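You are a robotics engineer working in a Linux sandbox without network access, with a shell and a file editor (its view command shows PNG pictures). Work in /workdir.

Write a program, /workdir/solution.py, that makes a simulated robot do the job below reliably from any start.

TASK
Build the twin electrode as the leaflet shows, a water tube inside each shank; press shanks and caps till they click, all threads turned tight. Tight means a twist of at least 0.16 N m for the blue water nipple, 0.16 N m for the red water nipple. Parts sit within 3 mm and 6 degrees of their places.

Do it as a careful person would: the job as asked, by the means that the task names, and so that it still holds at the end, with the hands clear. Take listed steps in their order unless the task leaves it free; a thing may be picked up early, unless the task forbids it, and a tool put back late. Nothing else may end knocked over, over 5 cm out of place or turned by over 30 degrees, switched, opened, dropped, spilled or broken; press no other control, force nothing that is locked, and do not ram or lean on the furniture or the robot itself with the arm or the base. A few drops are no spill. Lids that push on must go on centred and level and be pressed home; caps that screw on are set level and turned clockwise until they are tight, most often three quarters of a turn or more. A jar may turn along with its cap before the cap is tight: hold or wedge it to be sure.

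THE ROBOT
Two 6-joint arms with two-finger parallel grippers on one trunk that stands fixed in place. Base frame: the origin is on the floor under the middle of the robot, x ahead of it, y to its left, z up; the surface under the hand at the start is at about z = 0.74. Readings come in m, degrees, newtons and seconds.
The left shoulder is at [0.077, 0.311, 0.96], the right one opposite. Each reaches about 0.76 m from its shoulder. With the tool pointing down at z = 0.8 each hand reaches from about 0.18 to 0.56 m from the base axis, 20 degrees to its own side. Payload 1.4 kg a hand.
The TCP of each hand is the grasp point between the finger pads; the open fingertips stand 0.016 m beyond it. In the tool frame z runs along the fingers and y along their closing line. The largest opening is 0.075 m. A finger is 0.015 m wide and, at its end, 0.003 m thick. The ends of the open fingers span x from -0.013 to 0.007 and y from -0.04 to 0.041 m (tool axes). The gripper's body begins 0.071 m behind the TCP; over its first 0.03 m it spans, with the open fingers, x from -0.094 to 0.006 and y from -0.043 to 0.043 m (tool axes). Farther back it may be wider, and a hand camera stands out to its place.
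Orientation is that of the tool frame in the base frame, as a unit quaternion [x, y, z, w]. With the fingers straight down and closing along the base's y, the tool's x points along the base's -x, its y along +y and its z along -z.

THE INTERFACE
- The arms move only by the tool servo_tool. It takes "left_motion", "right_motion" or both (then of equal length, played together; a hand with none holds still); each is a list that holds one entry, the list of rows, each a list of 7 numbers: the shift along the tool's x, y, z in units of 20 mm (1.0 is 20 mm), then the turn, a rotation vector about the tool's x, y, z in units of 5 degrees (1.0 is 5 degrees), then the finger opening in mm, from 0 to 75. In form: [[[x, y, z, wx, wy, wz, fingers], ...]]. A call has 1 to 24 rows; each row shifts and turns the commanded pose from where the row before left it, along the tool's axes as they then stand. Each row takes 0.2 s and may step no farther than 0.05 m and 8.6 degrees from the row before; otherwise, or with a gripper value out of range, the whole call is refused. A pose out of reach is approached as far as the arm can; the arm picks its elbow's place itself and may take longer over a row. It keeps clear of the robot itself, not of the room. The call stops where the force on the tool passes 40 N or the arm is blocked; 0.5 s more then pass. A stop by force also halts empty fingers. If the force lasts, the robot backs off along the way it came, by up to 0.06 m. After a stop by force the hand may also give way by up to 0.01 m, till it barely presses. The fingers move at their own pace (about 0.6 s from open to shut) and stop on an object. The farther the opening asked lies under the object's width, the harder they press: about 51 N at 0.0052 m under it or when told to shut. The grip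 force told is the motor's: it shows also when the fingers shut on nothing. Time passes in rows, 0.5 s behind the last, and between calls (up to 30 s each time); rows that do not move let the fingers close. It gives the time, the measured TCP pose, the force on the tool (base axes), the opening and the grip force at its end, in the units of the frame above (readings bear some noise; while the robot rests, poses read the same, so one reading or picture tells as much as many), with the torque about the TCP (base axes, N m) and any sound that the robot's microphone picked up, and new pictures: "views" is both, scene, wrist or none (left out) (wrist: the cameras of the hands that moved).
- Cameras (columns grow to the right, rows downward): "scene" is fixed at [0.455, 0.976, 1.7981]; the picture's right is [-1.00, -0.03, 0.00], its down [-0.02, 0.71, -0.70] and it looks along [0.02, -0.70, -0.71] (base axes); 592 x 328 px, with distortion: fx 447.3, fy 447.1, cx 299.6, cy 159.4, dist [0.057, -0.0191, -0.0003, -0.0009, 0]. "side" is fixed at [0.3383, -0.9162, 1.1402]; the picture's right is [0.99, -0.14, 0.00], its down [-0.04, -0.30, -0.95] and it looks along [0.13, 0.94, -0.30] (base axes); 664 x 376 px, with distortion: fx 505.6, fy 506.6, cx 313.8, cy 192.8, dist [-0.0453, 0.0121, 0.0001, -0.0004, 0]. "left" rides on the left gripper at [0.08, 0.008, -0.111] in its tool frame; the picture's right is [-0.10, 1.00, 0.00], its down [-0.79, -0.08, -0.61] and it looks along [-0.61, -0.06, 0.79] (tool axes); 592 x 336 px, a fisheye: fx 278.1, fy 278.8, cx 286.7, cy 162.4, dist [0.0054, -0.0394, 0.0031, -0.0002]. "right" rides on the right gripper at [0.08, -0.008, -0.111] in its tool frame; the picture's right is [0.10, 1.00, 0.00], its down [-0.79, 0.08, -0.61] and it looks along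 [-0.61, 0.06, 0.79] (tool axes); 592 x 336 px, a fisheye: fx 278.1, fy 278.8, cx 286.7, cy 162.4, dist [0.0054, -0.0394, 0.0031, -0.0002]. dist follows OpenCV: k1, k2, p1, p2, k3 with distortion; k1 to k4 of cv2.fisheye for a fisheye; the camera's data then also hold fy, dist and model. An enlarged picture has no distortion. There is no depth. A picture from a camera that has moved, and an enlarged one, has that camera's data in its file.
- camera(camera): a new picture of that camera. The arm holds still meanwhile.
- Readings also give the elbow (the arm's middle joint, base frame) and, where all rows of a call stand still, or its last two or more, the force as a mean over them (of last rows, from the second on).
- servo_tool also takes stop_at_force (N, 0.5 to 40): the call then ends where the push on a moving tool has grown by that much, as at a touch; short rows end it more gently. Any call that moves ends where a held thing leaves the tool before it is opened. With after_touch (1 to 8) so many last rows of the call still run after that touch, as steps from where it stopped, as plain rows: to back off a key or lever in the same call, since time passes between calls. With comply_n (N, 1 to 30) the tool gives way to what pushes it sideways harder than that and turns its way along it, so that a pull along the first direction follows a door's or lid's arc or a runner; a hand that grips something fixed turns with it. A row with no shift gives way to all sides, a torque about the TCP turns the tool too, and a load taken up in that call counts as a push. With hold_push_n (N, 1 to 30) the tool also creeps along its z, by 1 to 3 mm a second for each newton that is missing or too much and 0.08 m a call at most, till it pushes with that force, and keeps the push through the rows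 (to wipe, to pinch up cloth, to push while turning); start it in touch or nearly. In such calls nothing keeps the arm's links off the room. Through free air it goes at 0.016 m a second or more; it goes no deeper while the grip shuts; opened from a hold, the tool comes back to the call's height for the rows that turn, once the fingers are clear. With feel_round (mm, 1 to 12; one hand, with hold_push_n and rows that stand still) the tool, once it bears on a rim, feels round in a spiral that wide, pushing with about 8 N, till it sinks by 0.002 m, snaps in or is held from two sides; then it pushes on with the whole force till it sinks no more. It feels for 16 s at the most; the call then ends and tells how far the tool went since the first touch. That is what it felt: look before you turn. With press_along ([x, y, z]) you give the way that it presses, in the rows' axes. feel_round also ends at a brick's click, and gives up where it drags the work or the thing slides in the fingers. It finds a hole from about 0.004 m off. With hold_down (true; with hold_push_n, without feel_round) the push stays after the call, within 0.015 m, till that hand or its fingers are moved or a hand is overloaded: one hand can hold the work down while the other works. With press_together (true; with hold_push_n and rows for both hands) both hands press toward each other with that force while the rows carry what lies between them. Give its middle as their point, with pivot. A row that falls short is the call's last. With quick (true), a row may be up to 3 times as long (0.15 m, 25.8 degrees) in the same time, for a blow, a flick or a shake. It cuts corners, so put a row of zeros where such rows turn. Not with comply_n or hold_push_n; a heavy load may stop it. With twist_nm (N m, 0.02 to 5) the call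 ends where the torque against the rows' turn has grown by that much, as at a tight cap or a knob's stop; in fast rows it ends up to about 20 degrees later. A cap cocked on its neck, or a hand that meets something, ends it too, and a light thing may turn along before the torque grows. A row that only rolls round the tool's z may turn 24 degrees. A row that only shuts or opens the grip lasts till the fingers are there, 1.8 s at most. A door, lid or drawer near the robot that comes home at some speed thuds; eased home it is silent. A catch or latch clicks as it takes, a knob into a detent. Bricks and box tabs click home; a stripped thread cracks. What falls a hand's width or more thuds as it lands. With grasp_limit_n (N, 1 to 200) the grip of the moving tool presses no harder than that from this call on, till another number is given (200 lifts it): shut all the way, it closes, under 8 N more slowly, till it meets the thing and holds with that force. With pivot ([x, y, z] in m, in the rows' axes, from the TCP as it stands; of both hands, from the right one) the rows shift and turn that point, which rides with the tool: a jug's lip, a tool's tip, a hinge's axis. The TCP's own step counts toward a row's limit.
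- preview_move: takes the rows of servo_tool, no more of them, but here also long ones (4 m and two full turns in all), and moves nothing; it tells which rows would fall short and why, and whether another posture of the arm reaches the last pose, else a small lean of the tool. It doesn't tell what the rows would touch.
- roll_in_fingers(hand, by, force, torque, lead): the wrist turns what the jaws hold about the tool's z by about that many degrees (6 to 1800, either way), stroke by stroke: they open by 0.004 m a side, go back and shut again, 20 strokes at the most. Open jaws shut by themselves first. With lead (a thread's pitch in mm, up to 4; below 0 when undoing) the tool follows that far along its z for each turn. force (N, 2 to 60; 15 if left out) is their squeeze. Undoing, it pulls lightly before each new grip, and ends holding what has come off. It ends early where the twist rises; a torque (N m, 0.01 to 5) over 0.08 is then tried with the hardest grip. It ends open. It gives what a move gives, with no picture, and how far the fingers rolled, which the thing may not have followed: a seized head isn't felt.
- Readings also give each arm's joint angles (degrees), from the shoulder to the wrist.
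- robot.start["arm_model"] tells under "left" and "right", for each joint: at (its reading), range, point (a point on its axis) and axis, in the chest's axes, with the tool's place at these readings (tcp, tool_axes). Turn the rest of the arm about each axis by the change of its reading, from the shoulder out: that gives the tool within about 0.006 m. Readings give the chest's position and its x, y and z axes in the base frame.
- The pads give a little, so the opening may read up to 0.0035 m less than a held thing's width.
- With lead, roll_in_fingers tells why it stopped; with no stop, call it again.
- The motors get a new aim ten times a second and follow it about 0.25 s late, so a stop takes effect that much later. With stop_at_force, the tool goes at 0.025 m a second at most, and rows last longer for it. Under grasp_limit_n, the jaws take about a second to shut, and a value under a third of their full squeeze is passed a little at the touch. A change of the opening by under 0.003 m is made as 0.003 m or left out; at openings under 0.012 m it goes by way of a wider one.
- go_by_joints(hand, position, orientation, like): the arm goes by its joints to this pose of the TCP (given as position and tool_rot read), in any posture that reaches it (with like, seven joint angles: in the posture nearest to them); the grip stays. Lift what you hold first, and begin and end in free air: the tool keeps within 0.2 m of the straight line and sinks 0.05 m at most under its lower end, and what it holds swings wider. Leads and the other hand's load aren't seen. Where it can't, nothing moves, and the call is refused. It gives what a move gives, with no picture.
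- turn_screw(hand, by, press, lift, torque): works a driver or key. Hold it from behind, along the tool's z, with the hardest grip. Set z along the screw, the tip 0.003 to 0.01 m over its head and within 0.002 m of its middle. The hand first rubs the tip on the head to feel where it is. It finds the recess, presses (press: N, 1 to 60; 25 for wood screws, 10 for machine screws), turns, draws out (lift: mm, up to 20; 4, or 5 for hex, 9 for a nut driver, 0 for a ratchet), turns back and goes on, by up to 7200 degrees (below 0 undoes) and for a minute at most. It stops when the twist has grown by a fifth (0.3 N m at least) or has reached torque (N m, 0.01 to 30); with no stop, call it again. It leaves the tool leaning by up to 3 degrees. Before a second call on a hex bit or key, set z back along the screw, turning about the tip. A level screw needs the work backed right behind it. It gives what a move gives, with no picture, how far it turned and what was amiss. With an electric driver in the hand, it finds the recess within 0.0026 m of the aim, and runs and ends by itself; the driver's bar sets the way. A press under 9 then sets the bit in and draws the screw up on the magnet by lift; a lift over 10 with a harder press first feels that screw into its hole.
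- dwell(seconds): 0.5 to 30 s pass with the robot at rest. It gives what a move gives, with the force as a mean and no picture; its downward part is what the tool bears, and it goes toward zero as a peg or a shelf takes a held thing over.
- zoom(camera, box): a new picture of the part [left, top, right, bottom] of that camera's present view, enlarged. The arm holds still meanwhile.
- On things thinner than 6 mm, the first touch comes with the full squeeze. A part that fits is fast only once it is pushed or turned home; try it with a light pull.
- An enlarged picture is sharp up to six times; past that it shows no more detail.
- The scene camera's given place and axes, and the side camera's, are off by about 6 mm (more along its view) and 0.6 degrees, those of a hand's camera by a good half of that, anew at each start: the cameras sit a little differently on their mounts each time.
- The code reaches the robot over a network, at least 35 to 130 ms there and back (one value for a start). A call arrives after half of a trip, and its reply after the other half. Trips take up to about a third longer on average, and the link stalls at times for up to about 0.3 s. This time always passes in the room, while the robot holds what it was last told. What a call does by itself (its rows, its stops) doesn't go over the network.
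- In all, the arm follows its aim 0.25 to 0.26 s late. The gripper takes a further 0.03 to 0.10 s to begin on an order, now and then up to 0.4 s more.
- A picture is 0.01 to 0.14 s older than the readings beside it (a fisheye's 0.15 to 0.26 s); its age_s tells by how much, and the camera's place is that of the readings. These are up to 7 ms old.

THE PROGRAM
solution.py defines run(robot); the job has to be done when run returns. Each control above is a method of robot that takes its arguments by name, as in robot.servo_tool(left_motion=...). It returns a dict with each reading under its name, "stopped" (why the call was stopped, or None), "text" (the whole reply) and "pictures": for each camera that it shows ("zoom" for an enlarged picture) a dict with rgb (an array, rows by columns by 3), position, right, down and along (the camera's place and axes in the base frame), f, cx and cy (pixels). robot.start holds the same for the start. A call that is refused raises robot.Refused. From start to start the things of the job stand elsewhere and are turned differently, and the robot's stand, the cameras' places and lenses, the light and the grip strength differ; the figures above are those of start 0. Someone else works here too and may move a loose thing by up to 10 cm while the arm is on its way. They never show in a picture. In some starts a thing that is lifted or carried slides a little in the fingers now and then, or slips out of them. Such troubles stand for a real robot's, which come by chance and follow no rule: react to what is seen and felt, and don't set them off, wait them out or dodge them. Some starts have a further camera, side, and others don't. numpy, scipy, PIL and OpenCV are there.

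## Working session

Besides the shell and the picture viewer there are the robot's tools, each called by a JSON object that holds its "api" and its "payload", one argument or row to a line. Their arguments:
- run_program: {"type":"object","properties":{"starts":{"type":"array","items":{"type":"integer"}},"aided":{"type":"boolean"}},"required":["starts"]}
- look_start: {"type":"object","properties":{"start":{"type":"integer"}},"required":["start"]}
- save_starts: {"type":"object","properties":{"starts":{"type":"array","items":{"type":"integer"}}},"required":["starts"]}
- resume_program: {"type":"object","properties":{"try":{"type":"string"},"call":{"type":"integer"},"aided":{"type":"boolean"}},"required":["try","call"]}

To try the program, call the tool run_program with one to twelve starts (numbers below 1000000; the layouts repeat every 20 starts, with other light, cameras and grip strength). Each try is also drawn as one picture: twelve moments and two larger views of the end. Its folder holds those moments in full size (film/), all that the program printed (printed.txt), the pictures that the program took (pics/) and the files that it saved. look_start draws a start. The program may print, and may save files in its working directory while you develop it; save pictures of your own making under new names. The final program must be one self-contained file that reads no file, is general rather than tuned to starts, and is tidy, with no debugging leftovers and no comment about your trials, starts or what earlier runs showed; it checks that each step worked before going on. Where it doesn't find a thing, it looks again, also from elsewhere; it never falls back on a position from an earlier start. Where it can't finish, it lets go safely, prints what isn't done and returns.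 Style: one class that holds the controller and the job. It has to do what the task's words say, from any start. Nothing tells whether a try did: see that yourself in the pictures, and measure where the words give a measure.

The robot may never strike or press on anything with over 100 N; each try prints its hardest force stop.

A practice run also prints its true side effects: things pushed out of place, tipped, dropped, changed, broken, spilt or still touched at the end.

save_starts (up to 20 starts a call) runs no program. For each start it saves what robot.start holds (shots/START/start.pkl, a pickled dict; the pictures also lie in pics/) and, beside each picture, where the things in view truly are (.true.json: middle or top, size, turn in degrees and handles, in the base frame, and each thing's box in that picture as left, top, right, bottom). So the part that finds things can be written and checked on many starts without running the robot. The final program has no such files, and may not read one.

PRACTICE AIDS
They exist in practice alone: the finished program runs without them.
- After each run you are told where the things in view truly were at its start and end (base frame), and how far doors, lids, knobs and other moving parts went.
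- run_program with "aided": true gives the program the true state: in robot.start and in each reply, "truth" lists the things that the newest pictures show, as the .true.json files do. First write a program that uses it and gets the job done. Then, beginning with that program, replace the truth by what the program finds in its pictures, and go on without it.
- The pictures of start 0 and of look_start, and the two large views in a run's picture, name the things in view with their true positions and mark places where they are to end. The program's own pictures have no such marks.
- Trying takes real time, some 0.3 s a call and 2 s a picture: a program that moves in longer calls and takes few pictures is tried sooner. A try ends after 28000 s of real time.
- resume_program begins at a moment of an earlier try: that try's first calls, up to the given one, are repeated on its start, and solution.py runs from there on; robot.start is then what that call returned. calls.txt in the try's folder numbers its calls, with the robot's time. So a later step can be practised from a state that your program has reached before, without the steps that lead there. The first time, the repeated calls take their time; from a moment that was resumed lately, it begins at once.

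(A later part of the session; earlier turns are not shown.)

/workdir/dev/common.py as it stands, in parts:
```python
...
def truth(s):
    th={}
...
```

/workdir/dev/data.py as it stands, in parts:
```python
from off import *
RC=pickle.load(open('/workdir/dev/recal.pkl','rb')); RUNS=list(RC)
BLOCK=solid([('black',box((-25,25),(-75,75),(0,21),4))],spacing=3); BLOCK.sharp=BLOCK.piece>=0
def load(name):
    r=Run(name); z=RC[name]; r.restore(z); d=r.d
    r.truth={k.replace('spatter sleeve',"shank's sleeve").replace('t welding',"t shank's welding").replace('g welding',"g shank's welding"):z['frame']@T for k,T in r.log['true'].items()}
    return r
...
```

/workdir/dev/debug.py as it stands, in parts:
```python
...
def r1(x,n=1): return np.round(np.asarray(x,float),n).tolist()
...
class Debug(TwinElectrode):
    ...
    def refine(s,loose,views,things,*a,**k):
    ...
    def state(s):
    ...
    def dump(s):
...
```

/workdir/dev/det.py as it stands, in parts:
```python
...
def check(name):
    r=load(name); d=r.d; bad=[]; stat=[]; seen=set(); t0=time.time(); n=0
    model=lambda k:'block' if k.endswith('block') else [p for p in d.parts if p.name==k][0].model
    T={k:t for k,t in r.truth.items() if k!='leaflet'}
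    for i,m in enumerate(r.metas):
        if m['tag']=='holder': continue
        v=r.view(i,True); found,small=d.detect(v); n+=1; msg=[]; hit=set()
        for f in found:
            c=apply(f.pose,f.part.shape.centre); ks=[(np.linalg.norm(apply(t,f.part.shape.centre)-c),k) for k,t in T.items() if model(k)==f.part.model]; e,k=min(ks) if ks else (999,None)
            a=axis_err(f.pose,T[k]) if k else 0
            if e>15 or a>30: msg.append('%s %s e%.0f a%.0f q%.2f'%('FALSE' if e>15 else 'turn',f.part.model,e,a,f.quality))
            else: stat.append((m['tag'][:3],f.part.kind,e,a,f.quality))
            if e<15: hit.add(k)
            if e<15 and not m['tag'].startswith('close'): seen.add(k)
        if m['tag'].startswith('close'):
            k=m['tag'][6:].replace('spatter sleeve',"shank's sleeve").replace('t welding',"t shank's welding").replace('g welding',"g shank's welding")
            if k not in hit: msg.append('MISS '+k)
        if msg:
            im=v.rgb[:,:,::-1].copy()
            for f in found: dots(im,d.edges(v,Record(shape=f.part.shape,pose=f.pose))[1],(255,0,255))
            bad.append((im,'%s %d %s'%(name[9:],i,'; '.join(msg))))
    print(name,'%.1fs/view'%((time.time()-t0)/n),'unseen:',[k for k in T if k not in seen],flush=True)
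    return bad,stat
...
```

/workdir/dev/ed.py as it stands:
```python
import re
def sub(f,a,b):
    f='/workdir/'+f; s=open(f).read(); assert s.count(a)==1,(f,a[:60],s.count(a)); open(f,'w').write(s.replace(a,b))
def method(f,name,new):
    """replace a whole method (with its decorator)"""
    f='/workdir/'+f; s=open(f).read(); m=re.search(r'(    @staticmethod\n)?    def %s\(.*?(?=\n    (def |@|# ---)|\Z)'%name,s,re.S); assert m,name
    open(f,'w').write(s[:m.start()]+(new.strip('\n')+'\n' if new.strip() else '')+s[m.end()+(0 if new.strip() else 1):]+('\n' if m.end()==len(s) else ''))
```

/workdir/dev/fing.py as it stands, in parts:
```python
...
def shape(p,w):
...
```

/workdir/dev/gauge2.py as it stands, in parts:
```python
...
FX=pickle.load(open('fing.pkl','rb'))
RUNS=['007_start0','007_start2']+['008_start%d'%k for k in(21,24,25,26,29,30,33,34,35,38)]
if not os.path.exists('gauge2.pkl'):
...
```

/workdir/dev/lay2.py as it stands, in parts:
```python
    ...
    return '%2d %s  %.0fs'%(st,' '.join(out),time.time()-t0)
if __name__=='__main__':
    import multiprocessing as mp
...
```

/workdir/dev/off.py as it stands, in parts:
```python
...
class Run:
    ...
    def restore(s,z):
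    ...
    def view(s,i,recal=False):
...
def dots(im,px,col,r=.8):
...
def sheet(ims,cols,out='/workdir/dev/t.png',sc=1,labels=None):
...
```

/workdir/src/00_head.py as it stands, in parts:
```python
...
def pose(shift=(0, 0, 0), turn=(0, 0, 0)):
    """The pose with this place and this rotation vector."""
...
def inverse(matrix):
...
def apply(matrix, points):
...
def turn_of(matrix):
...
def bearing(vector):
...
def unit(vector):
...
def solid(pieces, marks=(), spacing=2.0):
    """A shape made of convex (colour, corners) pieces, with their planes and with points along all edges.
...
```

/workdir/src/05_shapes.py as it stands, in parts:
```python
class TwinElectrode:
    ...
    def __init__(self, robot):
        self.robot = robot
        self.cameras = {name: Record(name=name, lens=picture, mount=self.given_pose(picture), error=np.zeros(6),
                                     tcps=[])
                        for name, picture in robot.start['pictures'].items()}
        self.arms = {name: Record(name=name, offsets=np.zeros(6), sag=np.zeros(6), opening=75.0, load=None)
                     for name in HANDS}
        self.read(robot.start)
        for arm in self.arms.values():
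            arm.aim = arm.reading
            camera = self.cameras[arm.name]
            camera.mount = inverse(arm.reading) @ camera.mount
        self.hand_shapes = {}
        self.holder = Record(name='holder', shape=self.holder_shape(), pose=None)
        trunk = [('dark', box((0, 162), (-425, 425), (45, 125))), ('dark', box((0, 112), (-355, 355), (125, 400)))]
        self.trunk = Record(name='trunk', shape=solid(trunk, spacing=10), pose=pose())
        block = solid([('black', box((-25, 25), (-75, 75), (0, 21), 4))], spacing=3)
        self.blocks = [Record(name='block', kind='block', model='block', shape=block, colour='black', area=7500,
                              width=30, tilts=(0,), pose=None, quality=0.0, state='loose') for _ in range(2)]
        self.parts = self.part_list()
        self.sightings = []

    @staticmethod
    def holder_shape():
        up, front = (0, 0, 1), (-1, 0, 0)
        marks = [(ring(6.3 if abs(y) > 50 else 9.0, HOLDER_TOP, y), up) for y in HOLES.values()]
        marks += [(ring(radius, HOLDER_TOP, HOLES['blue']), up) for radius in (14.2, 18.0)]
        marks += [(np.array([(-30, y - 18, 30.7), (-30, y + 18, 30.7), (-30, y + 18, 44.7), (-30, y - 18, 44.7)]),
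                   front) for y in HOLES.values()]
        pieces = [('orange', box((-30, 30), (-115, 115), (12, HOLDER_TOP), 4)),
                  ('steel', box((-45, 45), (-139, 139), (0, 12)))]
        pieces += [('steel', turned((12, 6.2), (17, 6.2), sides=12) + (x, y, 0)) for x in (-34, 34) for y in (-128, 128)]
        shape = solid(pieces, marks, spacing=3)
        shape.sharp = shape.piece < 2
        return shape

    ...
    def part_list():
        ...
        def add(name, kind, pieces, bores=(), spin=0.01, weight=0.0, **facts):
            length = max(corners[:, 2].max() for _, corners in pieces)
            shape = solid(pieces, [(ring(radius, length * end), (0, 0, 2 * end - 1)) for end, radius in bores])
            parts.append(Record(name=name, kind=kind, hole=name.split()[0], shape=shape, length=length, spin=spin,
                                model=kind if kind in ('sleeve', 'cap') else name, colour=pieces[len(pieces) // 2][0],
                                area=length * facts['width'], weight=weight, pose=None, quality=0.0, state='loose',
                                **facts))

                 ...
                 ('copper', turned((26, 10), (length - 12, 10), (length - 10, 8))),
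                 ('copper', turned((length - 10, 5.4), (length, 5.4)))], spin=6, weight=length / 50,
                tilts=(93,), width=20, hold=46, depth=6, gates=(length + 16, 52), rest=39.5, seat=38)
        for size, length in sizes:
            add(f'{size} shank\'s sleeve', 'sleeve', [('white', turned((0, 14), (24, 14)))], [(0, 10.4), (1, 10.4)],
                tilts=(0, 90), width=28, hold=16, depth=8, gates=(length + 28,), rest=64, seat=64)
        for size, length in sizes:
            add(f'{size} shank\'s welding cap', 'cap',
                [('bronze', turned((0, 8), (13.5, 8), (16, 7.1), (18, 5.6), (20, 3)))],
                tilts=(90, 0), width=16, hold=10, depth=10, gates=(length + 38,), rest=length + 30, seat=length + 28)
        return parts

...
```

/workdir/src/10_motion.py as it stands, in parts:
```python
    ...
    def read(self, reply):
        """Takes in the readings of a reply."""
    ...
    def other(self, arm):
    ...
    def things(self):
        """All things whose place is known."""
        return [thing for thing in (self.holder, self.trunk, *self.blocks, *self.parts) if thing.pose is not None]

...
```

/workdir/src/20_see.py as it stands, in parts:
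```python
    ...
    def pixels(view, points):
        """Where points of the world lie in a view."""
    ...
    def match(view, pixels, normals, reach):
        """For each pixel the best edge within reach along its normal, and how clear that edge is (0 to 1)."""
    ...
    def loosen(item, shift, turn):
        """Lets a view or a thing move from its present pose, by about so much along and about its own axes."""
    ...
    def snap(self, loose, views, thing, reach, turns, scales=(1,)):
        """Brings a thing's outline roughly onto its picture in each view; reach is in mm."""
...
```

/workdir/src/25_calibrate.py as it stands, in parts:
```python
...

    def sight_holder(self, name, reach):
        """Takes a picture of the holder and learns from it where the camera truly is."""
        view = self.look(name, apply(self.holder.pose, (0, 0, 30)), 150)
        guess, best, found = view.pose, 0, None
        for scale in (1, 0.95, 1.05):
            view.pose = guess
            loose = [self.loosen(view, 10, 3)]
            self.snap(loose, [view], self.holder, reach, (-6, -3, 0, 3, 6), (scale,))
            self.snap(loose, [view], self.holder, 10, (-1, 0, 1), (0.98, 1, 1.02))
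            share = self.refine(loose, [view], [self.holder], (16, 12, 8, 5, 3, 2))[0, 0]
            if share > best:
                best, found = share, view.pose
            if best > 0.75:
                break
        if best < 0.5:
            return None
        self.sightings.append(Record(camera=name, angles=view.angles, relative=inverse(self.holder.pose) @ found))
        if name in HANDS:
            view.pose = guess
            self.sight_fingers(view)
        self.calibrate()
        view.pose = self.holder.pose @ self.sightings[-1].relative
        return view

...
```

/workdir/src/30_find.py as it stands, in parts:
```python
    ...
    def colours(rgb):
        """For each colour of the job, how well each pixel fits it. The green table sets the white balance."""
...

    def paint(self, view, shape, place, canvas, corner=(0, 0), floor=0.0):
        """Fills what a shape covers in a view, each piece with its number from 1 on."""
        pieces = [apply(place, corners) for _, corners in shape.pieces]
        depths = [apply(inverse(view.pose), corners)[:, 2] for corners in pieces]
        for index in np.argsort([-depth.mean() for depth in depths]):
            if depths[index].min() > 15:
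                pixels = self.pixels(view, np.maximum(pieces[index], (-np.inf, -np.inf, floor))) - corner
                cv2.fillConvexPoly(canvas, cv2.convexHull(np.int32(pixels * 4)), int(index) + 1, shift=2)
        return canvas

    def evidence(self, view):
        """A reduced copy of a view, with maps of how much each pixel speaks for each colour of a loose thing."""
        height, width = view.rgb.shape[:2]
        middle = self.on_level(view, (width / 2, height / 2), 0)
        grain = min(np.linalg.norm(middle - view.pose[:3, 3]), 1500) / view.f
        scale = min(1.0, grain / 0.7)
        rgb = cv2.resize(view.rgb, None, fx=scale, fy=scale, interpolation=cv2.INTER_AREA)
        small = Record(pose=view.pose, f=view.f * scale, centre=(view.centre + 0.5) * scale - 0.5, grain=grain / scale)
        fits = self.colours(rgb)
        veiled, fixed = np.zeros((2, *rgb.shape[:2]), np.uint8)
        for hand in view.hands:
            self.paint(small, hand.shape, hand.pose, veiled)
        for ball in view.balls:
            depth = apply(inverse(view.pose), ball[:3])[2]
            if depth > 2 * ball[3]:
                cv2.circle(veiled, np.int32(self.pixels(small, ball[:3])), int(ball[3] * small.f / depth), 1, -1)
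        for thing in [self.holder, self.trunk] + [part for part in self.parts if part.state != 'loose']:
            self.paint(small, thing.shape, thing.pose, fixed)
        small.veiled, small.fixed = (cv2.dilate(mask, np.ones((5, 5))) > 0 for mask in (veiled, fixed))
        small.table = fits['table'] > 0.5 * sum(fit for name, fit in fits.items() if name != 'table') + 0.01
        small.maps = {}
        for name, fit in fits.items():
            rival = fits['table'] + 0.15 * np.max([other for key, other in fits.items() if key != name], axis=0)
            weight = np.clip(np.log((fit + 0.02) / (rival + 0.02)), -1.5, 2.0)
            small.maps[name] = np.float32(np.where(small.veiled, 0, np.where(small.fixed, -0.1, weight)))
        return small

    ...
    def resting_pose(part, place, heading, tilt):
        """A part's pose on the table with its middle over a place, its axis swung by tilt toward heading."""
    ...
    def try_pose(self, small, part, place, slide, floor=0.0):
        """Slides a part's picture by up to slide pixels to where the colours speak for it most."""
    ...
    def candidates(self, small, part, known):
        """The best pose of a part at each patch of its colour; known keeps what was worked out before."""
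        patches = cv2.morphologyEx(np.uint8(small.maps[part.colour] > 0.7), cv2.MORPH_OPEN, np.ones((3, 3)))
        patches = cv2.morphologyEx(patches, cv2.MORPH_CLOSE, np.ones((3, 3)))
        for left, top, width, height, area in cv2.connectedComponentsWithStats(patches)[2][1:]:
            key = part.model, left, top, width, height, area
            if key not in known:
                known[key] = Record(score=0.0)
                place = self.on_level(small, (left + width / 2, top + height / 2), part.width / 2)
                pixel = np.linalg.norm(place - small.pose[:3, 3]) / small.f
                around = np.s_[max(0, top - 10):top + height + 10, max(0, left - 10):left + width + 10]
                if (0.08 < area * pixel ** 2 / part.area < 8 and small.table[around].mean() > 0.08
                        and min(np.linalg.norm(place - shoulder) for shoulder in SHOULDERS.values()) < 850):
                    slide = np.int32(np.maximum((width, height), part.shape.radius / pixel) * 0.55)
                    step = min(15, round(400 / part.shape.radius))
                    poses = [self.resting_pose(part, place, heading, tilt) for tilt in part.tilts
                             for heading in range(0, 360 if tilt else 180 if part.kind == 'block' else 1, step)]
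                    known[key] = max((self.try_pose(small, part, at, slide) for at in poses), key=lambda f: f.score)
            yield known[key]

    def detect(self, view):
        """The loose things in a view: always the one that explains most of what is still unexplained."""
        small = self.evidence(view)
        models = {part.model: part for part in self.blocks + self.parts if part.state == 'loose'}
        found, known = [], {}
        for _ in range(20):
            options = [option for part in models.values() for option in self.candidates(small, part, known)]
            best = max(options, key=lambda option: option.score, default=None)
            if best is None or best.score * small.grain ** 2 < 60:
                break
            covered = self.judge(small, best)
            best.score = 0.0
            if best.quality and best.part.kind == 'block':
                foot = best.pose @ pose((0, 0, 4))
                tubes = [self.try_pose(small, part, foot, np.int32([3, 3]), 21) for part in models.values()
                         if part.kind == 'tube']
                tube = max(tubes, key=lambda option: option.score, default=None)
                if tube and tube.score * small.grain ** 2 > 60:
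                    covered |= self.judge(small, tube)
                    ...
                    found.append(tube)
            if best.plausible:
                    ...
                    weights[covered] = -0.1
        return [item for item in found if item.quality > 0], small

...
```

```bash
cd /workdir/dev; cat > t4.py <<'E'
from data import *
ims=[]
for name in ('008_start33','008_start34','008_start38'):
    r=load(name); d=r.d
    t=r.truth.get('leaflet')
    I=[i for i,m in enumerate(r.metas) if m['tag']=='holder']; v=r.view(I[0],True); im=v.rgb[:,:,::-1].copy()
    dots(im,d.pixels(v,apply(t,[(x,y,0) for x in range(-200,201,20) for y in (-100,0,100)])),(255,0,255),1.2); ims.append(im)
sheet(ims,3,sc=.85)
import pickle
L=pickle.load(open('/workdir/runs/008_start33/log.pkl','rb'))
print([c[3].keys() for c in L['calls'][:1]])
E
OMP_NUM_THREADS=1 python3 t4.py; grep -i leaflet /workdir/runs/008_start3*/printed.txt | head -3
```

```text
[dict_keys(['stopped', 'text', 'time', 'left_position', 'left_tool_rot', 'left_ft_force', 'left_moment', 'left_width', 'left_grasp_force', 'left_joint angles', 'left_elbow', 'right_position', 'right_tool_rot', 'right_ft_force', 'right_moment', 'right_width', 'right_grasp_force', 'right_joint angles', 'right_elbow', "left joints allow a turn about the tool's z of", 'chest position', 'chest axes', 'truth'])]
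```

View /workdir/dev/t.png

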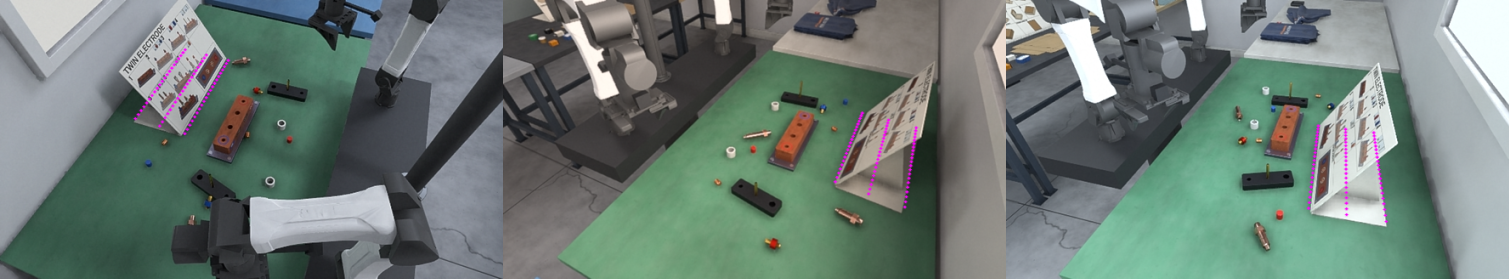

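```bash
cd /workdir/dev; cat > t4.py <<'E'
from data import *
from scipy.optimize import least_squares
V=[]
for name in RUNS:
    r=load(name); d=r.d; t=r.truth['leaflet']@pose(turn=(0,0,90))
    I=[i for i,m in enumerate(r.metas) if m['tag']=='holder']; V.append((d,r.view(I[0],True),t))
def outline(x):
    w,x0,x1,h=x; s=np.linspace(0.03,.97,30)[:,None]; C=np.array([(x0,-w,1),(x0,w,1),(x1,w,h),(x1,-w,h)])
    return np.vstack([a*(1-s)+b*s for a,b in zip(C,np.roll(C,-1,0))]),np.vstack([np.tile(unit(b-a),(30,1)) for a,b in zip(C,np.roll(C,-1,0))])
x=np.array([200,-100,100,215.])
for reach in (12,8,6,4,3):
    P,T=outline(x); M=[]
    for d,v,t in V:
        px=d.pixels(v,apply(t,P)); n=unit(d.pixels(v,apply(t,P+T))-px)[:,::-1]*(-1,1); tg,w=d.match(v,px,n,reach); M.append((n,tg,w*((px>5)&(px<(585,322))).all(1)))
    s=least_squares(lambda x:np.concatenate([((d.pixels(v,apply(t,outline(x)[0]))-tg)*n).sum(1)*w for (d,v,t),(n,tg,w) in zip(V,M)]),x,loss='cauchy',f_scale=reach/3); x=s.x; print(x,np.median(np.abs(s.fun)))
ims=[]
for d,v,t in V:
    im=v.rgb[:,:,::-1].copy(); dots(im,d.pixels(v,apply(t,outline(x)[0])),(255,0,255),1.2); ims.append(im)
sheet(ims,4,sc=.62)
E
OMP_NUM_THREADS=1 python3 t4.py
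```

```text
[202.9 -92.6  76.3 239.2] 1.4093045449507118
[207.2 -91.5  64.9 252.4] 1.0900715469100528
[210.  -91.6  60.4 257.4] 0.9570090477175528
[211.4 -91.9  59.5 259.5] 0.7306060116960773
[211.7 -91.9  59.3 260.5] 0.6150920426776196
```

View /workdir/dev/t.png

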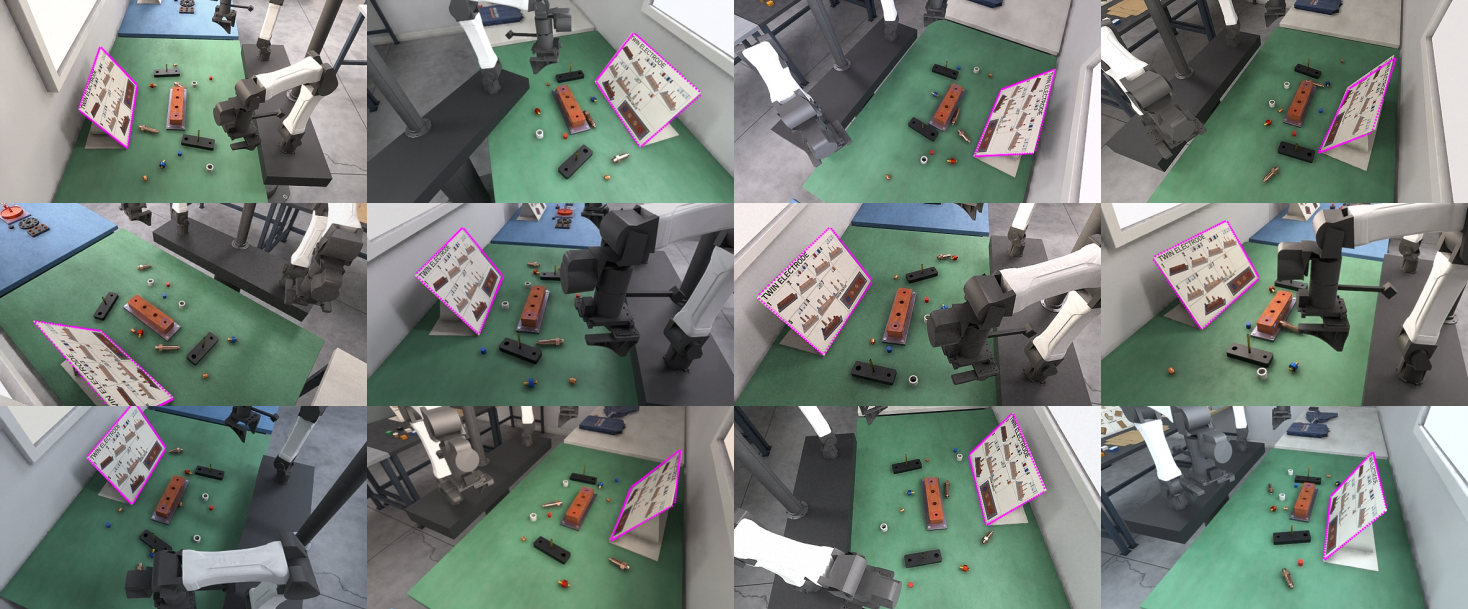

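```bash
cd /workdir/dev; cat > e.py <<'E'
from ed import *
sub('src/05_shapes.py',"""        block = solid(""","""        sheet = np.array([(x + back, y, z) for x, z in ((0, 0), (151, 260)) for y in (-212, 212) for back in (0, 3)], float)
        stand = np.array([(x, y, z) for x, z in ((5, 0), (125, 205), (195, 0)) for y in (-195, 195)], float)
        self.leaflet = Record(name='leaflet', shape=solid([('paper', sheet), ('paper', stand)], spacing=5), pose=None)
        self.leaflet.shape.sharp = self.leaflet.shape.piece == 0
        block = solid(""")
sub('src/10_motion.py',"""        return [thing for thing in (self.holder, self.trunk, *self.blocks, *self.parts) if thing.pose is not None]""",
"""        things = self.holder, self.trunk, self.leaflet, *self.blocks, *self.parts
        return [thing for thing in things if thing.pose is not None]""")
sub('src/25_calibrate.py',"""    def sight_holder(""",'''    def find_leaflet(self, view):
        """Finds the leaflet, which leans behind the holder, by its border against the green table."""
        green = cv2.GaussianBlur(np.float32(view.lab[..., 1] < -9), (0, 0), 1)
        lower = [(0, y, 0, 1, 0) for y in range(-200, 201, 20)]
        sides = [(0.58 * z, 212 * side, z, 0, -side) for z in range(10, 160, 10) for side in (-1, 1)]
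        border = np.array(lower + sides)
        inward = border[:, 3:] @ np.array([(5, 0, 8.6), (0, 10, 0)])
        shifts = np.array(list(itertools.product(range(70, 320, 6), range(-250, 251, 8), [0])))[:, None]
        best, found = 0.5, None
        for yaw in range(-21, 22, 3):
            outside, inside = (cv2.remap(green, np.float32(self.pixels(view, apply(self.holder.pose, points + shifts))), None,
                                         cv2.INTER_LINEAR) for points in
                               apply(pose(turn=(0, 0, yaw)), [border[:, :3] - inward, border[:, :3] + inward]))
            score = (outside - inside).mean(axis=1)
            if score.max() > best:
                best, found = score.max(), self.holder.pose @ pose(shifts[score.argmax(), 0], (0, 0, yaw))
        self.leaflet.pose = found
        if found is not None:
            self.refine([self.loosen(self.leaflet, (8, 8, 0.01), (0.01, 0.01, 3))], [view], [self.leaflet], (5, 3, 2))
        return best

    def sight_holder(''')
E
python3 e.py; cat > t4.py <<'E'
from data import *
for name in RUNS:
    r=load(name); d=r.d; t=r.truth['leaflet']@pose(turn=(0,0,90))@pose((-92,0,0))
    I=[i for i,m in enumerate(r.metas) if m['tag']=='holder']; v=r.view(I[0],True); t0=time.time(); b=d.find_leaflet(v)
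    e=None if d.leaflet.pose is None else inverse(t)@d.leaflet.pose
    print(name,round(float(b),2),e is not None and (r1(e[:3,3]),r1(turn_of(e))),'%.1f'%(time.time()-t0))
E
OMP_NUM_THREADS=1 python3 t4.py
```

```text
007_start0 0.62 ([1.6, -4.3, -0.5], [-0.0, -0.0, 0.1]) 0.5
007_start2 0.76 ([-2.4, 4.4, -0.5], [-0.0, -0.0, 0.9]) 0.5
008_start21 0.62 ([-2.3, -0.3, -0.5], [-0.0, 0.0, -0.5]) 0.5
008_start24 0.5 False 0.5
008_start25 0.57 ([-2.4, -3.8, -0.5], [-0.0, -0.0, 0.6]) 0.3
008_start26 0.62 ([4.6, 1.0, -0.5], [0.0, 0.0, 1.6]) 0.3
008_start29 0.7 ([3.1, 0.5, -0.5], [-0.0, 0.0, 1.3]) 0.3
008_start30 0.7 ([1.9, -5.2, -0.5], [0.0, -0.0, 0.5]) 0.3
008_start33 0.69 ([1.0, 1.7, -0.5], [-0.0, 0.0, 0.9]) 0.3
008_start34 0.5 False 0.3
008_start35 0.71 ([3.1, 2.6, -0.5], [0.0, 0.0, -0.0]) 0.3
008_start38 0.56 ([-1.5, -1.5, -0.5], [0.0, 0.0, -0.0]) 0.3
```

```bash
cd /workdir/dev; cat > t5.py <<'E'
from data import *
ims=[];L=[]
kind=sys.argv[1]
for name in RUNS:
    r=load(name); d=r.d
    for i,m in enumerate(r.metas):
        if m['tag'].startswith('close') and kind in m['tag']:
            k=m['tag'][6:].replace('spatter sleeve',"shank's sleeve").replace('t welding',"t shank's welding").replace('g welding',"g shank's welding")
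            p=[p for p in d.parts if p.name==k][0]; v=r.view(i,True); c=np.int32(d.pixels(v,apply(r.truth[k],p.shape.centre))); R=int(p.shape.radius*1.7*v.f/np.linalg.norm(v.pose[:3,3]-r.truth[k][:3,3]))
            im=cv2.getRectSubPix(v.rgb[:,:,::-1].copy(),(2*R,2*R),(float(c[0]),float(c[1]))); ims.append(cv2.resize(im,(150,150),interpolation=cv2.INTER_CUBIC)); L.append('%s %d'%(name[9:],i))
sheet(ims,8,labels=L)
E
OMP_NUM_THREADS=1 python3 t5.py welding
```

```text
(no output)
```

View /workdir/dev/t.png

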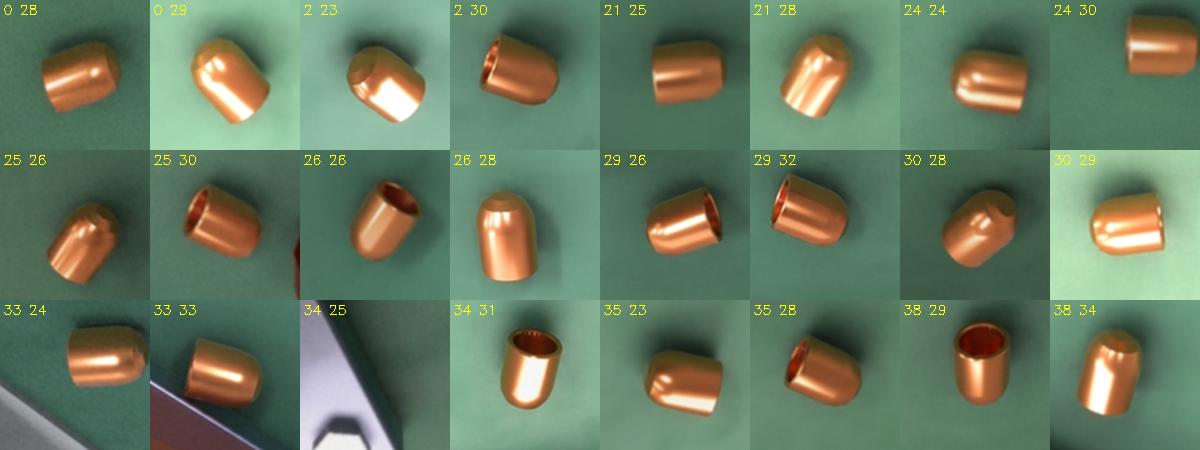

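```bash
cd /workdir/dev; cat > e.py <<'E'
from ed import *
sub('src/05_shapes.py',"""(18, 5.6), (20, 3)))],
""","""(18, 5.6), (20, 3)))], [(0, 6.5)],
""")
sub('src/05_shapes.py',"rest=length + 30, seat=length + 28","rest=length + 35.5, seat=length + 28")
sub('src/05_shapes.py',"""        self.sightings = []""","""        self.sightings, self.finds = [], []""")
sub('src/05_shapes.py',"""weight=weight, pose=None, quality=0.0, state='loose',
                                **facts))""","""weight=weight, pose=None, state='loose', **facts))""")
sub('src/05_shapes.py',"pose=None, quality=0.0, state='loose') for","pose=None, state='loose') for")
sub('src/25_calibrate.py',"green = cv2.GaussianBlur(np.float32(view.lab[..., 1] < -9), (0, 0), 1)","green = cv2.GaussianBlur(np.float32(self.bare(self.colours(view.rgb))), (0, 0), 0.7)")
sub('src/25_calibrate.py',"best, found = 0.5, None\n        for yaw in range(-21","best, found = 0.3, None\n        for yaw in range(-21")
sub('src/30_find.py',"""        small.table = fits['table'] > 0.5 * sum(fit for name, fit in fits.items() if name != 'table') + 0.01
        small.maps = {}""","""        small.table, small.maps = self.bare(fits), {}""")
sub('src/30_find.py',"""    def paint(""",'''    @staticmethod
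    def bare(fits):
        """The pixels that show the bare table."""
        return fits['table'] > 0.5 * sum(fit for name, fit in fits.items() if name != 'table') + 0.01

    def paint(''')
sub('src/30_find.py',"""        for thing in [self.holder, self.trunk] + [part for part in self.parts if part.state != 'loose']:
            self.paint(small, thing.shape, thing.pose, fixed)""","""        for thing in self.things():
            if getattr(thing, 'state', None) != 'loose':
                self.paint(small, thing.shape, thing.pose, fixed)""")
sub('src/30_find.py',"""                    poses = [self.resting_pose(part, place, heading, tilt) for tilt in part.tilts
                             for heading in range(0, 360 if tilt else 180 if part.kind == 'block' else 1, step)]
                    known[key] = max((self.try_pose(small, part, at, slide) for at in poses), key=lambda f: f.score)
""","""                    for tilt in part.tilts:
                        for heading in range(0, 360 if tilt % 180 else 180 if part.kind == 'block' else 1, step):
                            option = self.try_pose(small, part, self.resting_pose(part, place, heading, tilt), slide)
                            option.score *= 1 if tilt == part.tilts[0] else 0.88
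                            known[key] = max(known[key], option, key=lambda option: option.score)
""")
sub('src/30_find.py','''    def detect(self, view):
        """The loose things in a view: always the one that explains most of what is still unexplained."""
        small = self.evidence(view)
''','''    def detect(self, small):
        """The loose things in a view: always the one that explains most of what is still unexplained."""
''')
sub('src/30_find.py',"return [item for item in found if item.quality > 0], small","return [item for item in found if item.quality > 0.3]")
s=open('/workdir/src/30_find.py').read().rstrip('\n')+'''

    def gone(self, small, find):
        """Whether a view shows bare table where a thing was seen."""
        pixels = np.int32(self.pixels(small, apply(find.pose, find.part.shape.skin)))
        if not ((pixels >= 0) & (pixels < small.table.shape[::-1])).all():
            return False
        at = pixels[:, 1], pixels[:, 0]
        score = self.try_pose(small, find.part, find.pose, np.int32([6 / small.grain] * 2), find.floor).score
        return (small.table[at] & ~small.veiled[at]).mean() > 0.6 and score < 0

    def learn(self, view):
        """Adds what a view shows to what is known of the loose things, and forgets what is no longer there."""
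        small = self.evidence(view)
        self.finds = [find for find in self.finds if not self.gone(small, find)]
        for find in self.detect(small):
            find.centre = apply(find.pose, find.part.shape.centre)
            way = view.pose[:3, 3] - find.centre
            find.weight = find.quality * 500 * way[2] / (way @ way)
            self.finds.append(find)
        self.assign()

    def assign(self):
        """Gives each loose thing the place at which the finds speak most for it."""
        def together(a, b):
            return np.linalg.norm(a.centre - b.centre) < 16 and (a.part.kind == 'block') == (b.part.kind == 'block')

        finds, places = self.finds, {thing.model: [] for thing in self.blocks + self.parts}
        loose = [thing for thing in self.blocks + self.parts if thing.state == 'loose']
        while finds:
            best = max(finds, key=lambda find: find.weight + sum(
                other.weight for other in finds if other.part.model == find.part.model and together(find, other)))
            wanted = len(places[best.part.model]) < sum(thing.model == best.part.model for thing in loose)
            places[best.part.model] += [best.pose] * wanted
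            finds = [find for find in finds if not (together(find, best) and (wanted or find.part.model == best.part.model))]
        for poses in places.values():
            poses.sort(key=lambda place: (inverse(self.holder.pose) @ place)[1, 3])
        for thing in loose:
            thing.pose = places[thing.model].pop() if places[thing.model] else None

    def forget(self, part):
        """Drops the finds of a part at its place."""
        centre = apply(part.pose, part.shape.centre)
        self.finds = [find for find in self.finds
                      if find.part.kind == 'block' or np.linalg.norm(find.centre - centre) > 16]

    def fit_resting(self, part, views, reach):
        """Fits a part that rests on the table to some views. Returns the share of its edges that fit in each."""
        up = np.abs(part.pose[2, :3])
        loose = [self.loosen(part, 4 - 3.5 * up, (0.5 + 6 * up) * (1, 1, 0) + (0, 0, part.spin))]
        self.snap(loose, views[:1], part, reach, (-12, -6, 0, 6, 12))
        loose += [self.loosen(view, 2, 0.3) for view in views[1:]]
        return self.refine(loose, views, [part])[:, 0]

    def identify(self, part, views):
        """Tries all ways in which a part may rest at its place. Returns how well the best fits, and its lead."""
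        centre, heading, options = apply(part.pose, part.shape.centre), bearing(part.pose[:3, 2]), []
        turns = (0, 180) if abs(part.pose[2, 2]) < 0.9 and part.length > 30 else range(0, 360, 30)
        places = [self.resting_pose(part, centre, heading + turn, tilt) for tilt in part.tilts
                  for turn in (turns if tilt % 180 else [0])]
        for part.pose in [part.pose] if part.kind == 'tube' and part.pose[2, 2] > 0.9 else places:
            options.append((self.fit_resting(part, views, 6).mean(), part.pose))
        share, part.pose = max(options, key=lambda option: option[0])
        rivals = [other for other, place in options if place[:3, 2] @ part.pose[:3, 2] < 0.87]
        return share, share - max(rivals, default=0)
'''
open('/workdir/src/30_find.py','w').write(s)
E
python3 e.py; cat > idn.py <<'E'
from data import *
def check(name):
    r=load(name); d=r.d; out=[]; d.sightings=d.sightings if hasattr(d,'sightings') else []
    I=[i for i,m in enumerate(r.metas) if m['tag']=='holder']; d.find_leaflet(r.view(I[0],True))
    model=lambda k:'block' if k.endswith('block') else [p for p in d.parts if p.name==k][0].model
    T={k:t for k,t in r.truth.items() if k!='leaflet'}
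    def report():
        msg=[]
        for p in d.blocks+d.parts:
            if p.pose is None: msg.append('no '+p.model); continue
            e,k=min((np.linalg.norm(apply(t,p.shape.centre)-apply(p.pose,p.shape.centre)),k) for k,t in T.items() if model(k)==p.model)
            if e>10: msg.append('%s e%.0f'%(p.model,e))
        return msg
    for tag in ('scene','cal'):
        for i,m in enumerate(r.metas):
            if m['tag']==tag: d.learn(r.view(i,True))
        print(name,tag,d.leaflet.pose is not None,report(),flush=True)
    for i,m in enumerate(r.metas):
        if not m['tag'].startswith('close'): continue
        k=m['tag'][6:].replace('spatter sleeve',"shank's sleeve").replace('t welding',"t shank's welding").replace('g welding',"g shank's welding")
        v=r.view(i,True); d.learn(v); ps=[p for p in d.parts if p.model==model(k) and p.pose is not None and np.linalg.norm(apply(p.pose,p.shape.centre)-apply(T[k],p.shape.centre))<20]
        if not ps: print(name,i,'MISS',k); continue
        p=ps[0]; t0=time.time(); sh,lead=d.identify(p,[v]); a=np.degrees(np.arccos(np.clip(p.pose[:3,2]@T[k][:3,2],-1,1))); e=np.linalg.norm(apply(p.pose,p.shape.centre)-apply(T[k],p.shape.centre))
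        out.append((p.kind,sh,lead,a,e,time.time()-t0))
        if a>12 or sh<.5 or lead<.05: print(name,i,k,'share %.2f lead %.2f angle %.0f e %.1f'%(sh,lead,a,e))
    print(name,'end',report()); return out
if __name__=='__main__':
    import multiprocessing as mp; cv2.setNumThreads(1)
    out=sum(mp.Pool(2).map(check,RUNS[int(sys.argv[1]):int(sys.argv[2])]),[])
    for k in sorted({s[0] for s in out}): print(k,np.percentile([s[1:] for s in out if s[0]==k],[10,50,90],axis=0).T.round(2).tolist())
E
export OMP_NUM_THREADS=1 OPENBLAS_NUM_THREADS=1; time python3 idn.py 0 12 | sort -s -k1,1
```

```text
007_start0 scene True []
007_start0 cal True ['long water tube e134']
007_start0 24 MISS long water tube
007_start0 28 long shank's welding cap share 0.62 lead 0.05 angle 23 e 1.6
007_start0 29 short shank's welding cap share 0.71 lead 0.13 angle 25 e 1.0
007_start0 end ['long water tube e116']
007_start2 scene True ['no blue dust cap', 'no sleeve']
007_start2 cal True ['no blue dust cap', 'no sleeve']
007_start2 26 red water nipple share 0.89 lead 0.17 angle 91 e 3.0
007_start2 end []
008_start21 scene True ['cap e10']
008_start21 cal True ['long water tube e506', 'cap e11']
008_start21 24 MISS long water tube
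008_start21 28 short shank's welding cap share 0.59 lead 0.00 angle 31 e 0.4
008_start21 end ['block e28', 'long water tube e129']
008_start24 scene True ['block e11', 'long water tube e84', 'short water tube e13', 'short shank e16']
008_start24 cal True ['block e11', 'long water tube e125', 'short water tube e13', 'short shank e16', 'cap e14']
008_start24 25 blue dust cap share 0.80 lead 0.05 angle 0 e 6.6
008_start24 27 long shank share 0.73 lead 0.39 angle 57 e 6.3
008_start24 28 blue water nipple share 0.81 lead 0.18 angle 89 e 8.9
008_start24 29 MISS long water tube
008_start24 32 MISS short water tube
008_start24 end ['block e11', 'long water tube e125', 'short water tube e506', 'cap e15']
008_start25 scene True []
008_start25 cal True []
008_start25 23 long shank share 0.46 lead 0.23 angle 2 e 5.9
008_start25 24 MISS long water tube
008_start25 28 short water tube share 0.47 lead 0.47 angle 0 e 9.3
008_start25 30 short shank's welding cap share 0.65 lead 0.03 angle 2 e 1.0
008_start25 31 red water nipple share 0.91 lead 0.32 angle 90 e 2.2
008_start25 end ['long water tube e126']
008_start26 scene True ['no block', 'red water nipple e14', 'no red dust cap', 'no short water tube', 'short shank e17', 'sleeve e11', 'no cap']
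008_start26 cal True ['no block', 'no red dust cap', 'no short water tube', 'no cap']
008_start26 28 short shank's welding cap share 0.59 lead 0.02 angle 1 e 5.8
008_start26 30 red water nipple share 0.43 lead 0.06 angle 36 e 8.0
008_start26 31 MISS short water tube
008_start26 end ['no block', 'red water nipple e37', 'no short water tube']
008_start29 scene True ['no blue water nipple', 'red water nipple e10', 'no long shank', 'no sleeve']
008_start29 cal True ['red water nipple e10', 'sleeve e11']
008_start29 30 red water nipple share 0.93 lead 0.23 angle 89 e 2.8
008_start29 33 MISS short water tube
008_start29 end ['short water tube e574']
008_start30 scene True ['no block', 'no red dust cap', 'short water tube e413', 'no long shank', 'no short shank', 'sleeve e367', 'no cap']
008_start30 cal True ['no block', 'no short water tube', 'sleeve e16', 'cap e13']
008_start30 23 long shank share 0.53 lead 0.13 angle 73 e 5.5
008_start30 31 MISS short water tube
008_start30 end ['no block', 'short water tube e473']
008_start33 scene True ['no block', 'no blue water nipple', 'no long water tube', 'long shank e438']
008_start33 cal True ['no block', 'no blue water nipple', 'long water tube e655', 'long shank e438', 'short shank e14']
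008_start33 24 long shank's welding cap share 0.64 lead 0.08 angle 14 e 15.7
008_start33 25 MISS long water tube
008_start33 26 blue water nipple share 0.81 lead 0.35 angle 104 e 6.4
008_start33 27 MISS blue dust cap
008_start33 28 MISS long shank
008_start33 end ['no block', 'blue dust cap e62', 'long water tube e655', 'long shank e26', 'no cap']
008_start34 scene True ['block e14', 'blue water nipple e13', 'red water nipple e16', 'blue dust cap e18', 'long water tube e15', 'short shank e16', 'sleeve e12', 'cap e11']
008_start34 cal True ['block e14', 'red water nipple e16', 'long water tube e655', 'no short water tube', 'short shank e13', 'sleeve e514']
008_start34 25 long shank's welding cap share 0.30 lead 0.00 angle 137 e 11.7
008_start34 26 MISS long water tube
008_start34 27 MISS blue water nipple
008_start34 30 MISS short water tube
008_start34 35 long shank share 0.44 lead 0.06 angle 3 e 1.1
008_start34 end ['block e14', 'long water tube e116', 'no short water tube']
008_start35 scene True []
008_start35 cal True ['long water tube e171']
008_start35 25 long shank share 0.90 lead 0.30 angle 91 e 0.9
008_start35 26 MISS long water tube
008_start35 28 long shank's welding cap share 0.66 lead 0.04 angle 2 e 0.7
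008_start35 end ['long water tube e171']
008_start38 scene True ['block e13', 'blue water nipple e11', 'long water tube e15', 'long shank e11', 'sleeve e13', 'cap e12']
008_start38 cal True ['block e13', 'blue water nipple e11', 'long water tube e583', 'long shank e11', 'sleeve e301']
008_start38 23 long shank share 0.41 lead 0.05 angle 3 e 1.3
008_start38 26 MISS long water tube
008_start38 34 short shank's welding cap share 0.56 lead 0.01 angle 24 e 2.9
008_start38 end ['block e13', 'long water tube e13']
cap [[0.59, 0.7, 0.84], [0.01, 0.13, 0.26], [1.56, 3.14, 24.37], [0.71, 2.4, 9.95], [0.81, 0.85, 0.92]]
dust cap [[0.8, 0.88, 0.95], [0.1, 0.35, 0.46], [0.07, 0.27, 0.31], [0.81, 1.9, 6.33], [0.81, 0.85, 0.9]]
nipple [[0.73, 0.86, 0.95], [0.14, 0.21, 0.3], [0.21, 0.61, 90.11], [1.66, 2.83, 6.3], [0.41, 0.43, 0.45]]
shank [[0.47, 0.71, 0.84], [0.15, 0.37, 0.49], [0.53, 1.48, 46.51], [0.95, 3.06, 6.21], [0.14, 0.15, 0.16]]
sleeve [[0.89, 0.97, 1.0], [0.3, 0.44, 0.51], [0.1, 0.25, 0.37], [0.92, 1.87, 3.13], [0.85, 0.91, 0.95]]
tube [[0.72, 0.79, 0.84], [0.72, 0.79, 0.84], [0.05, 0.18, 0.35], [1.06, 2.59, 5.68], [0.07, 0.07, 0.07]]
real	3m3.479s
user	5m56.858s
sys	0m1.952s
```

```bash
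cd /workdir/dev; cat > recal.py <<'E'
"""recalibrate the data runs, find truth->robot transform, cache"""
from off import *
from scipy.optimize import least_squares
RUNS=['007_start0','007_start2']+['008_start%d'%k for k in(21,24,25,26,29,30,33,34,35,38)]
OLD=pickle.load(open('recal.pkl','rb'))
def one(name):
    r=Run(name); r.restore(OLD[name]); d=r.d; d.sightings=[]; snap=d.state(); cal=d.calibrate; d.calibrate=lambda:None
    I=[i for i,m in enumerate(r.metas) if m['tag']=='holder'][-1:]+[i for i,m in enumerate(r.metas) if m['tag']=='cal']
    for i in I:
        d.look=lambda *a:r.view(i,True); d.sight_holder(r.metas[i]['camera'],15)
    cal(); z=d.state(); G=[]; F=OLD[name]['frame']
    for i,m in enumerate(r.metas):
        if m['tag'].startswith('close') and ('dust' in m['tag'] or 'sleeve' in m['tag']):
            k=m['tag'][6:]; v=r.view(i,True); p=[p for p in d.parts if p.name==k.replace('spatter sleeve',"shank's sleeve")][0]; T=r.log['true'][k]; p.pose=F@T
            if d.fit_resting(p,[v],12)[0]>.7: G.append((T[:3,3],p.pose[:3,3]))
            p.pose=None
    G=np.array(G); s=least_squares(lambda x:(apply(pose((x[0],x[1],0),(0,0,x[2])),G[:,0])-G[:,1])[:,:2].ravel(),np.zeros(3),loss='soft_l1'); x=s.x
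    z['frame']=pose((x[0],x[1],0),(0,0,x[2])); print(name,len(d.sightings),len(G),'frame',x,'res',np.abs(s.fun).max().round(1),'holder true',apply(inverse(z['frame']),d.holder.pose[:3,3]),(turn_of(d.holder.pose)[2]-x[2]).round(1),'scene',d.cameras['scene'].error,flush=True)
    z['sightings']=[]; return z
if __name__=='__main__':
    import multiprocessing as mp; cv2.setNumThreads(1)
    pickle.dump(dict(zip(RUNS,mp.Pool(2).map(one,RUNS))),open('recal2.pkl','wb'))
E
export OMP_NUM_THREADS=1 OPENBLAS_NUM_THREADS=1; time python3 recal.py; sed -i 's/recal.pkl/recal2.pkl/' data.py
```

```text
008_start21 12 4 frame [5.6 1.9 1.1] res 3.4 holder true [526.8 100.5  -0. ] -0.0 scene [ 6.3 -1.1 -8.9  0.   0.8 -0.6]
007_start0 13 4 frame [-7.2  1.2 -0.3] res 1.7 holder true [527.1  -0.6  -0. ] -0.1 scene [ 0.8 -1.8 -1.1  0.2  0.4 -0.1]
007_start2 10 3 frame [ 8.7  2.8 -1.2] res 4.7 holder true [369.7 443.2   0. ] 45.9 scene [  2.7   0.3 -16.6  -0.1   0.3   0.3]
008_start24 13 4 frame [-2.2  3.1 -1.4] res 3.1 holder true [526.4  99.6  -0. ] 0.1 scene [-2.7  1.6 -5.4 -0.4 -0.   0.6]
008_start25 13 4 frame [-7.3 -2.9  0.3] res 1.5 holder true [ 527.3 -100.9    0. ] -0.3 scene [-0.1  0.5  5.3 -0.2 -0.2 -0.1]
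008_start29 13 4 frame [ 3.2 -0.6 -1.3] res 2.2 holder true [527.2  48.2   0. ] -0.2 scene [-4.4 -3.2 13.5  0.2 -0.   0.6]
008_start26 13 4 frame [-8.4  6.3 -2.6] res 2.4 holder true [526.8  -0.2  -0. ] 0.2 scene [-0.3 -4.4  9.   0.7  0.8  0.7]
008_start30 13 4 frame [ 0.6  1.7 -0.3] res 2.4 holder true [526.1  49.4   0. ] -0.0 scene [-0.2  0.2 -0.2 -0.2  0.2 -0.1]
008_start33 13 3 frame [-8.7 -2.7  0.4] res 1.6 holder true [ 527.7 -101.4   -0. ] -0.2 scene [-0.6  1.7  0.3 -0.3 -0.2 -0. ]
008_start35 13 4 frame [ 6.2  5.8 -0.6] res 5.5 holder true [528.7  47.8   0. ] 0.0 scene [ 0.1 -1.5 -2.5 -0.   0.1  0.5]
008_start34 12 4 frame [-0.2 -5.2  3.5] res 1.7 holder true [528.5  -1.    0. ] -0.5 scene [ 8.7 -0.9  7.   0.   0.3 -0.6]
008_start38 13 4 frame [-7.9  2.3  0.7] res 5.0 holder true [527.1  -0.4  -0. ] 0.2 scene [ 0.  -0.2 -1.9 -0.1 -0.4 -0.2]
real	0m21.752s
user	0m41.876s
sys	0m0.862s
```

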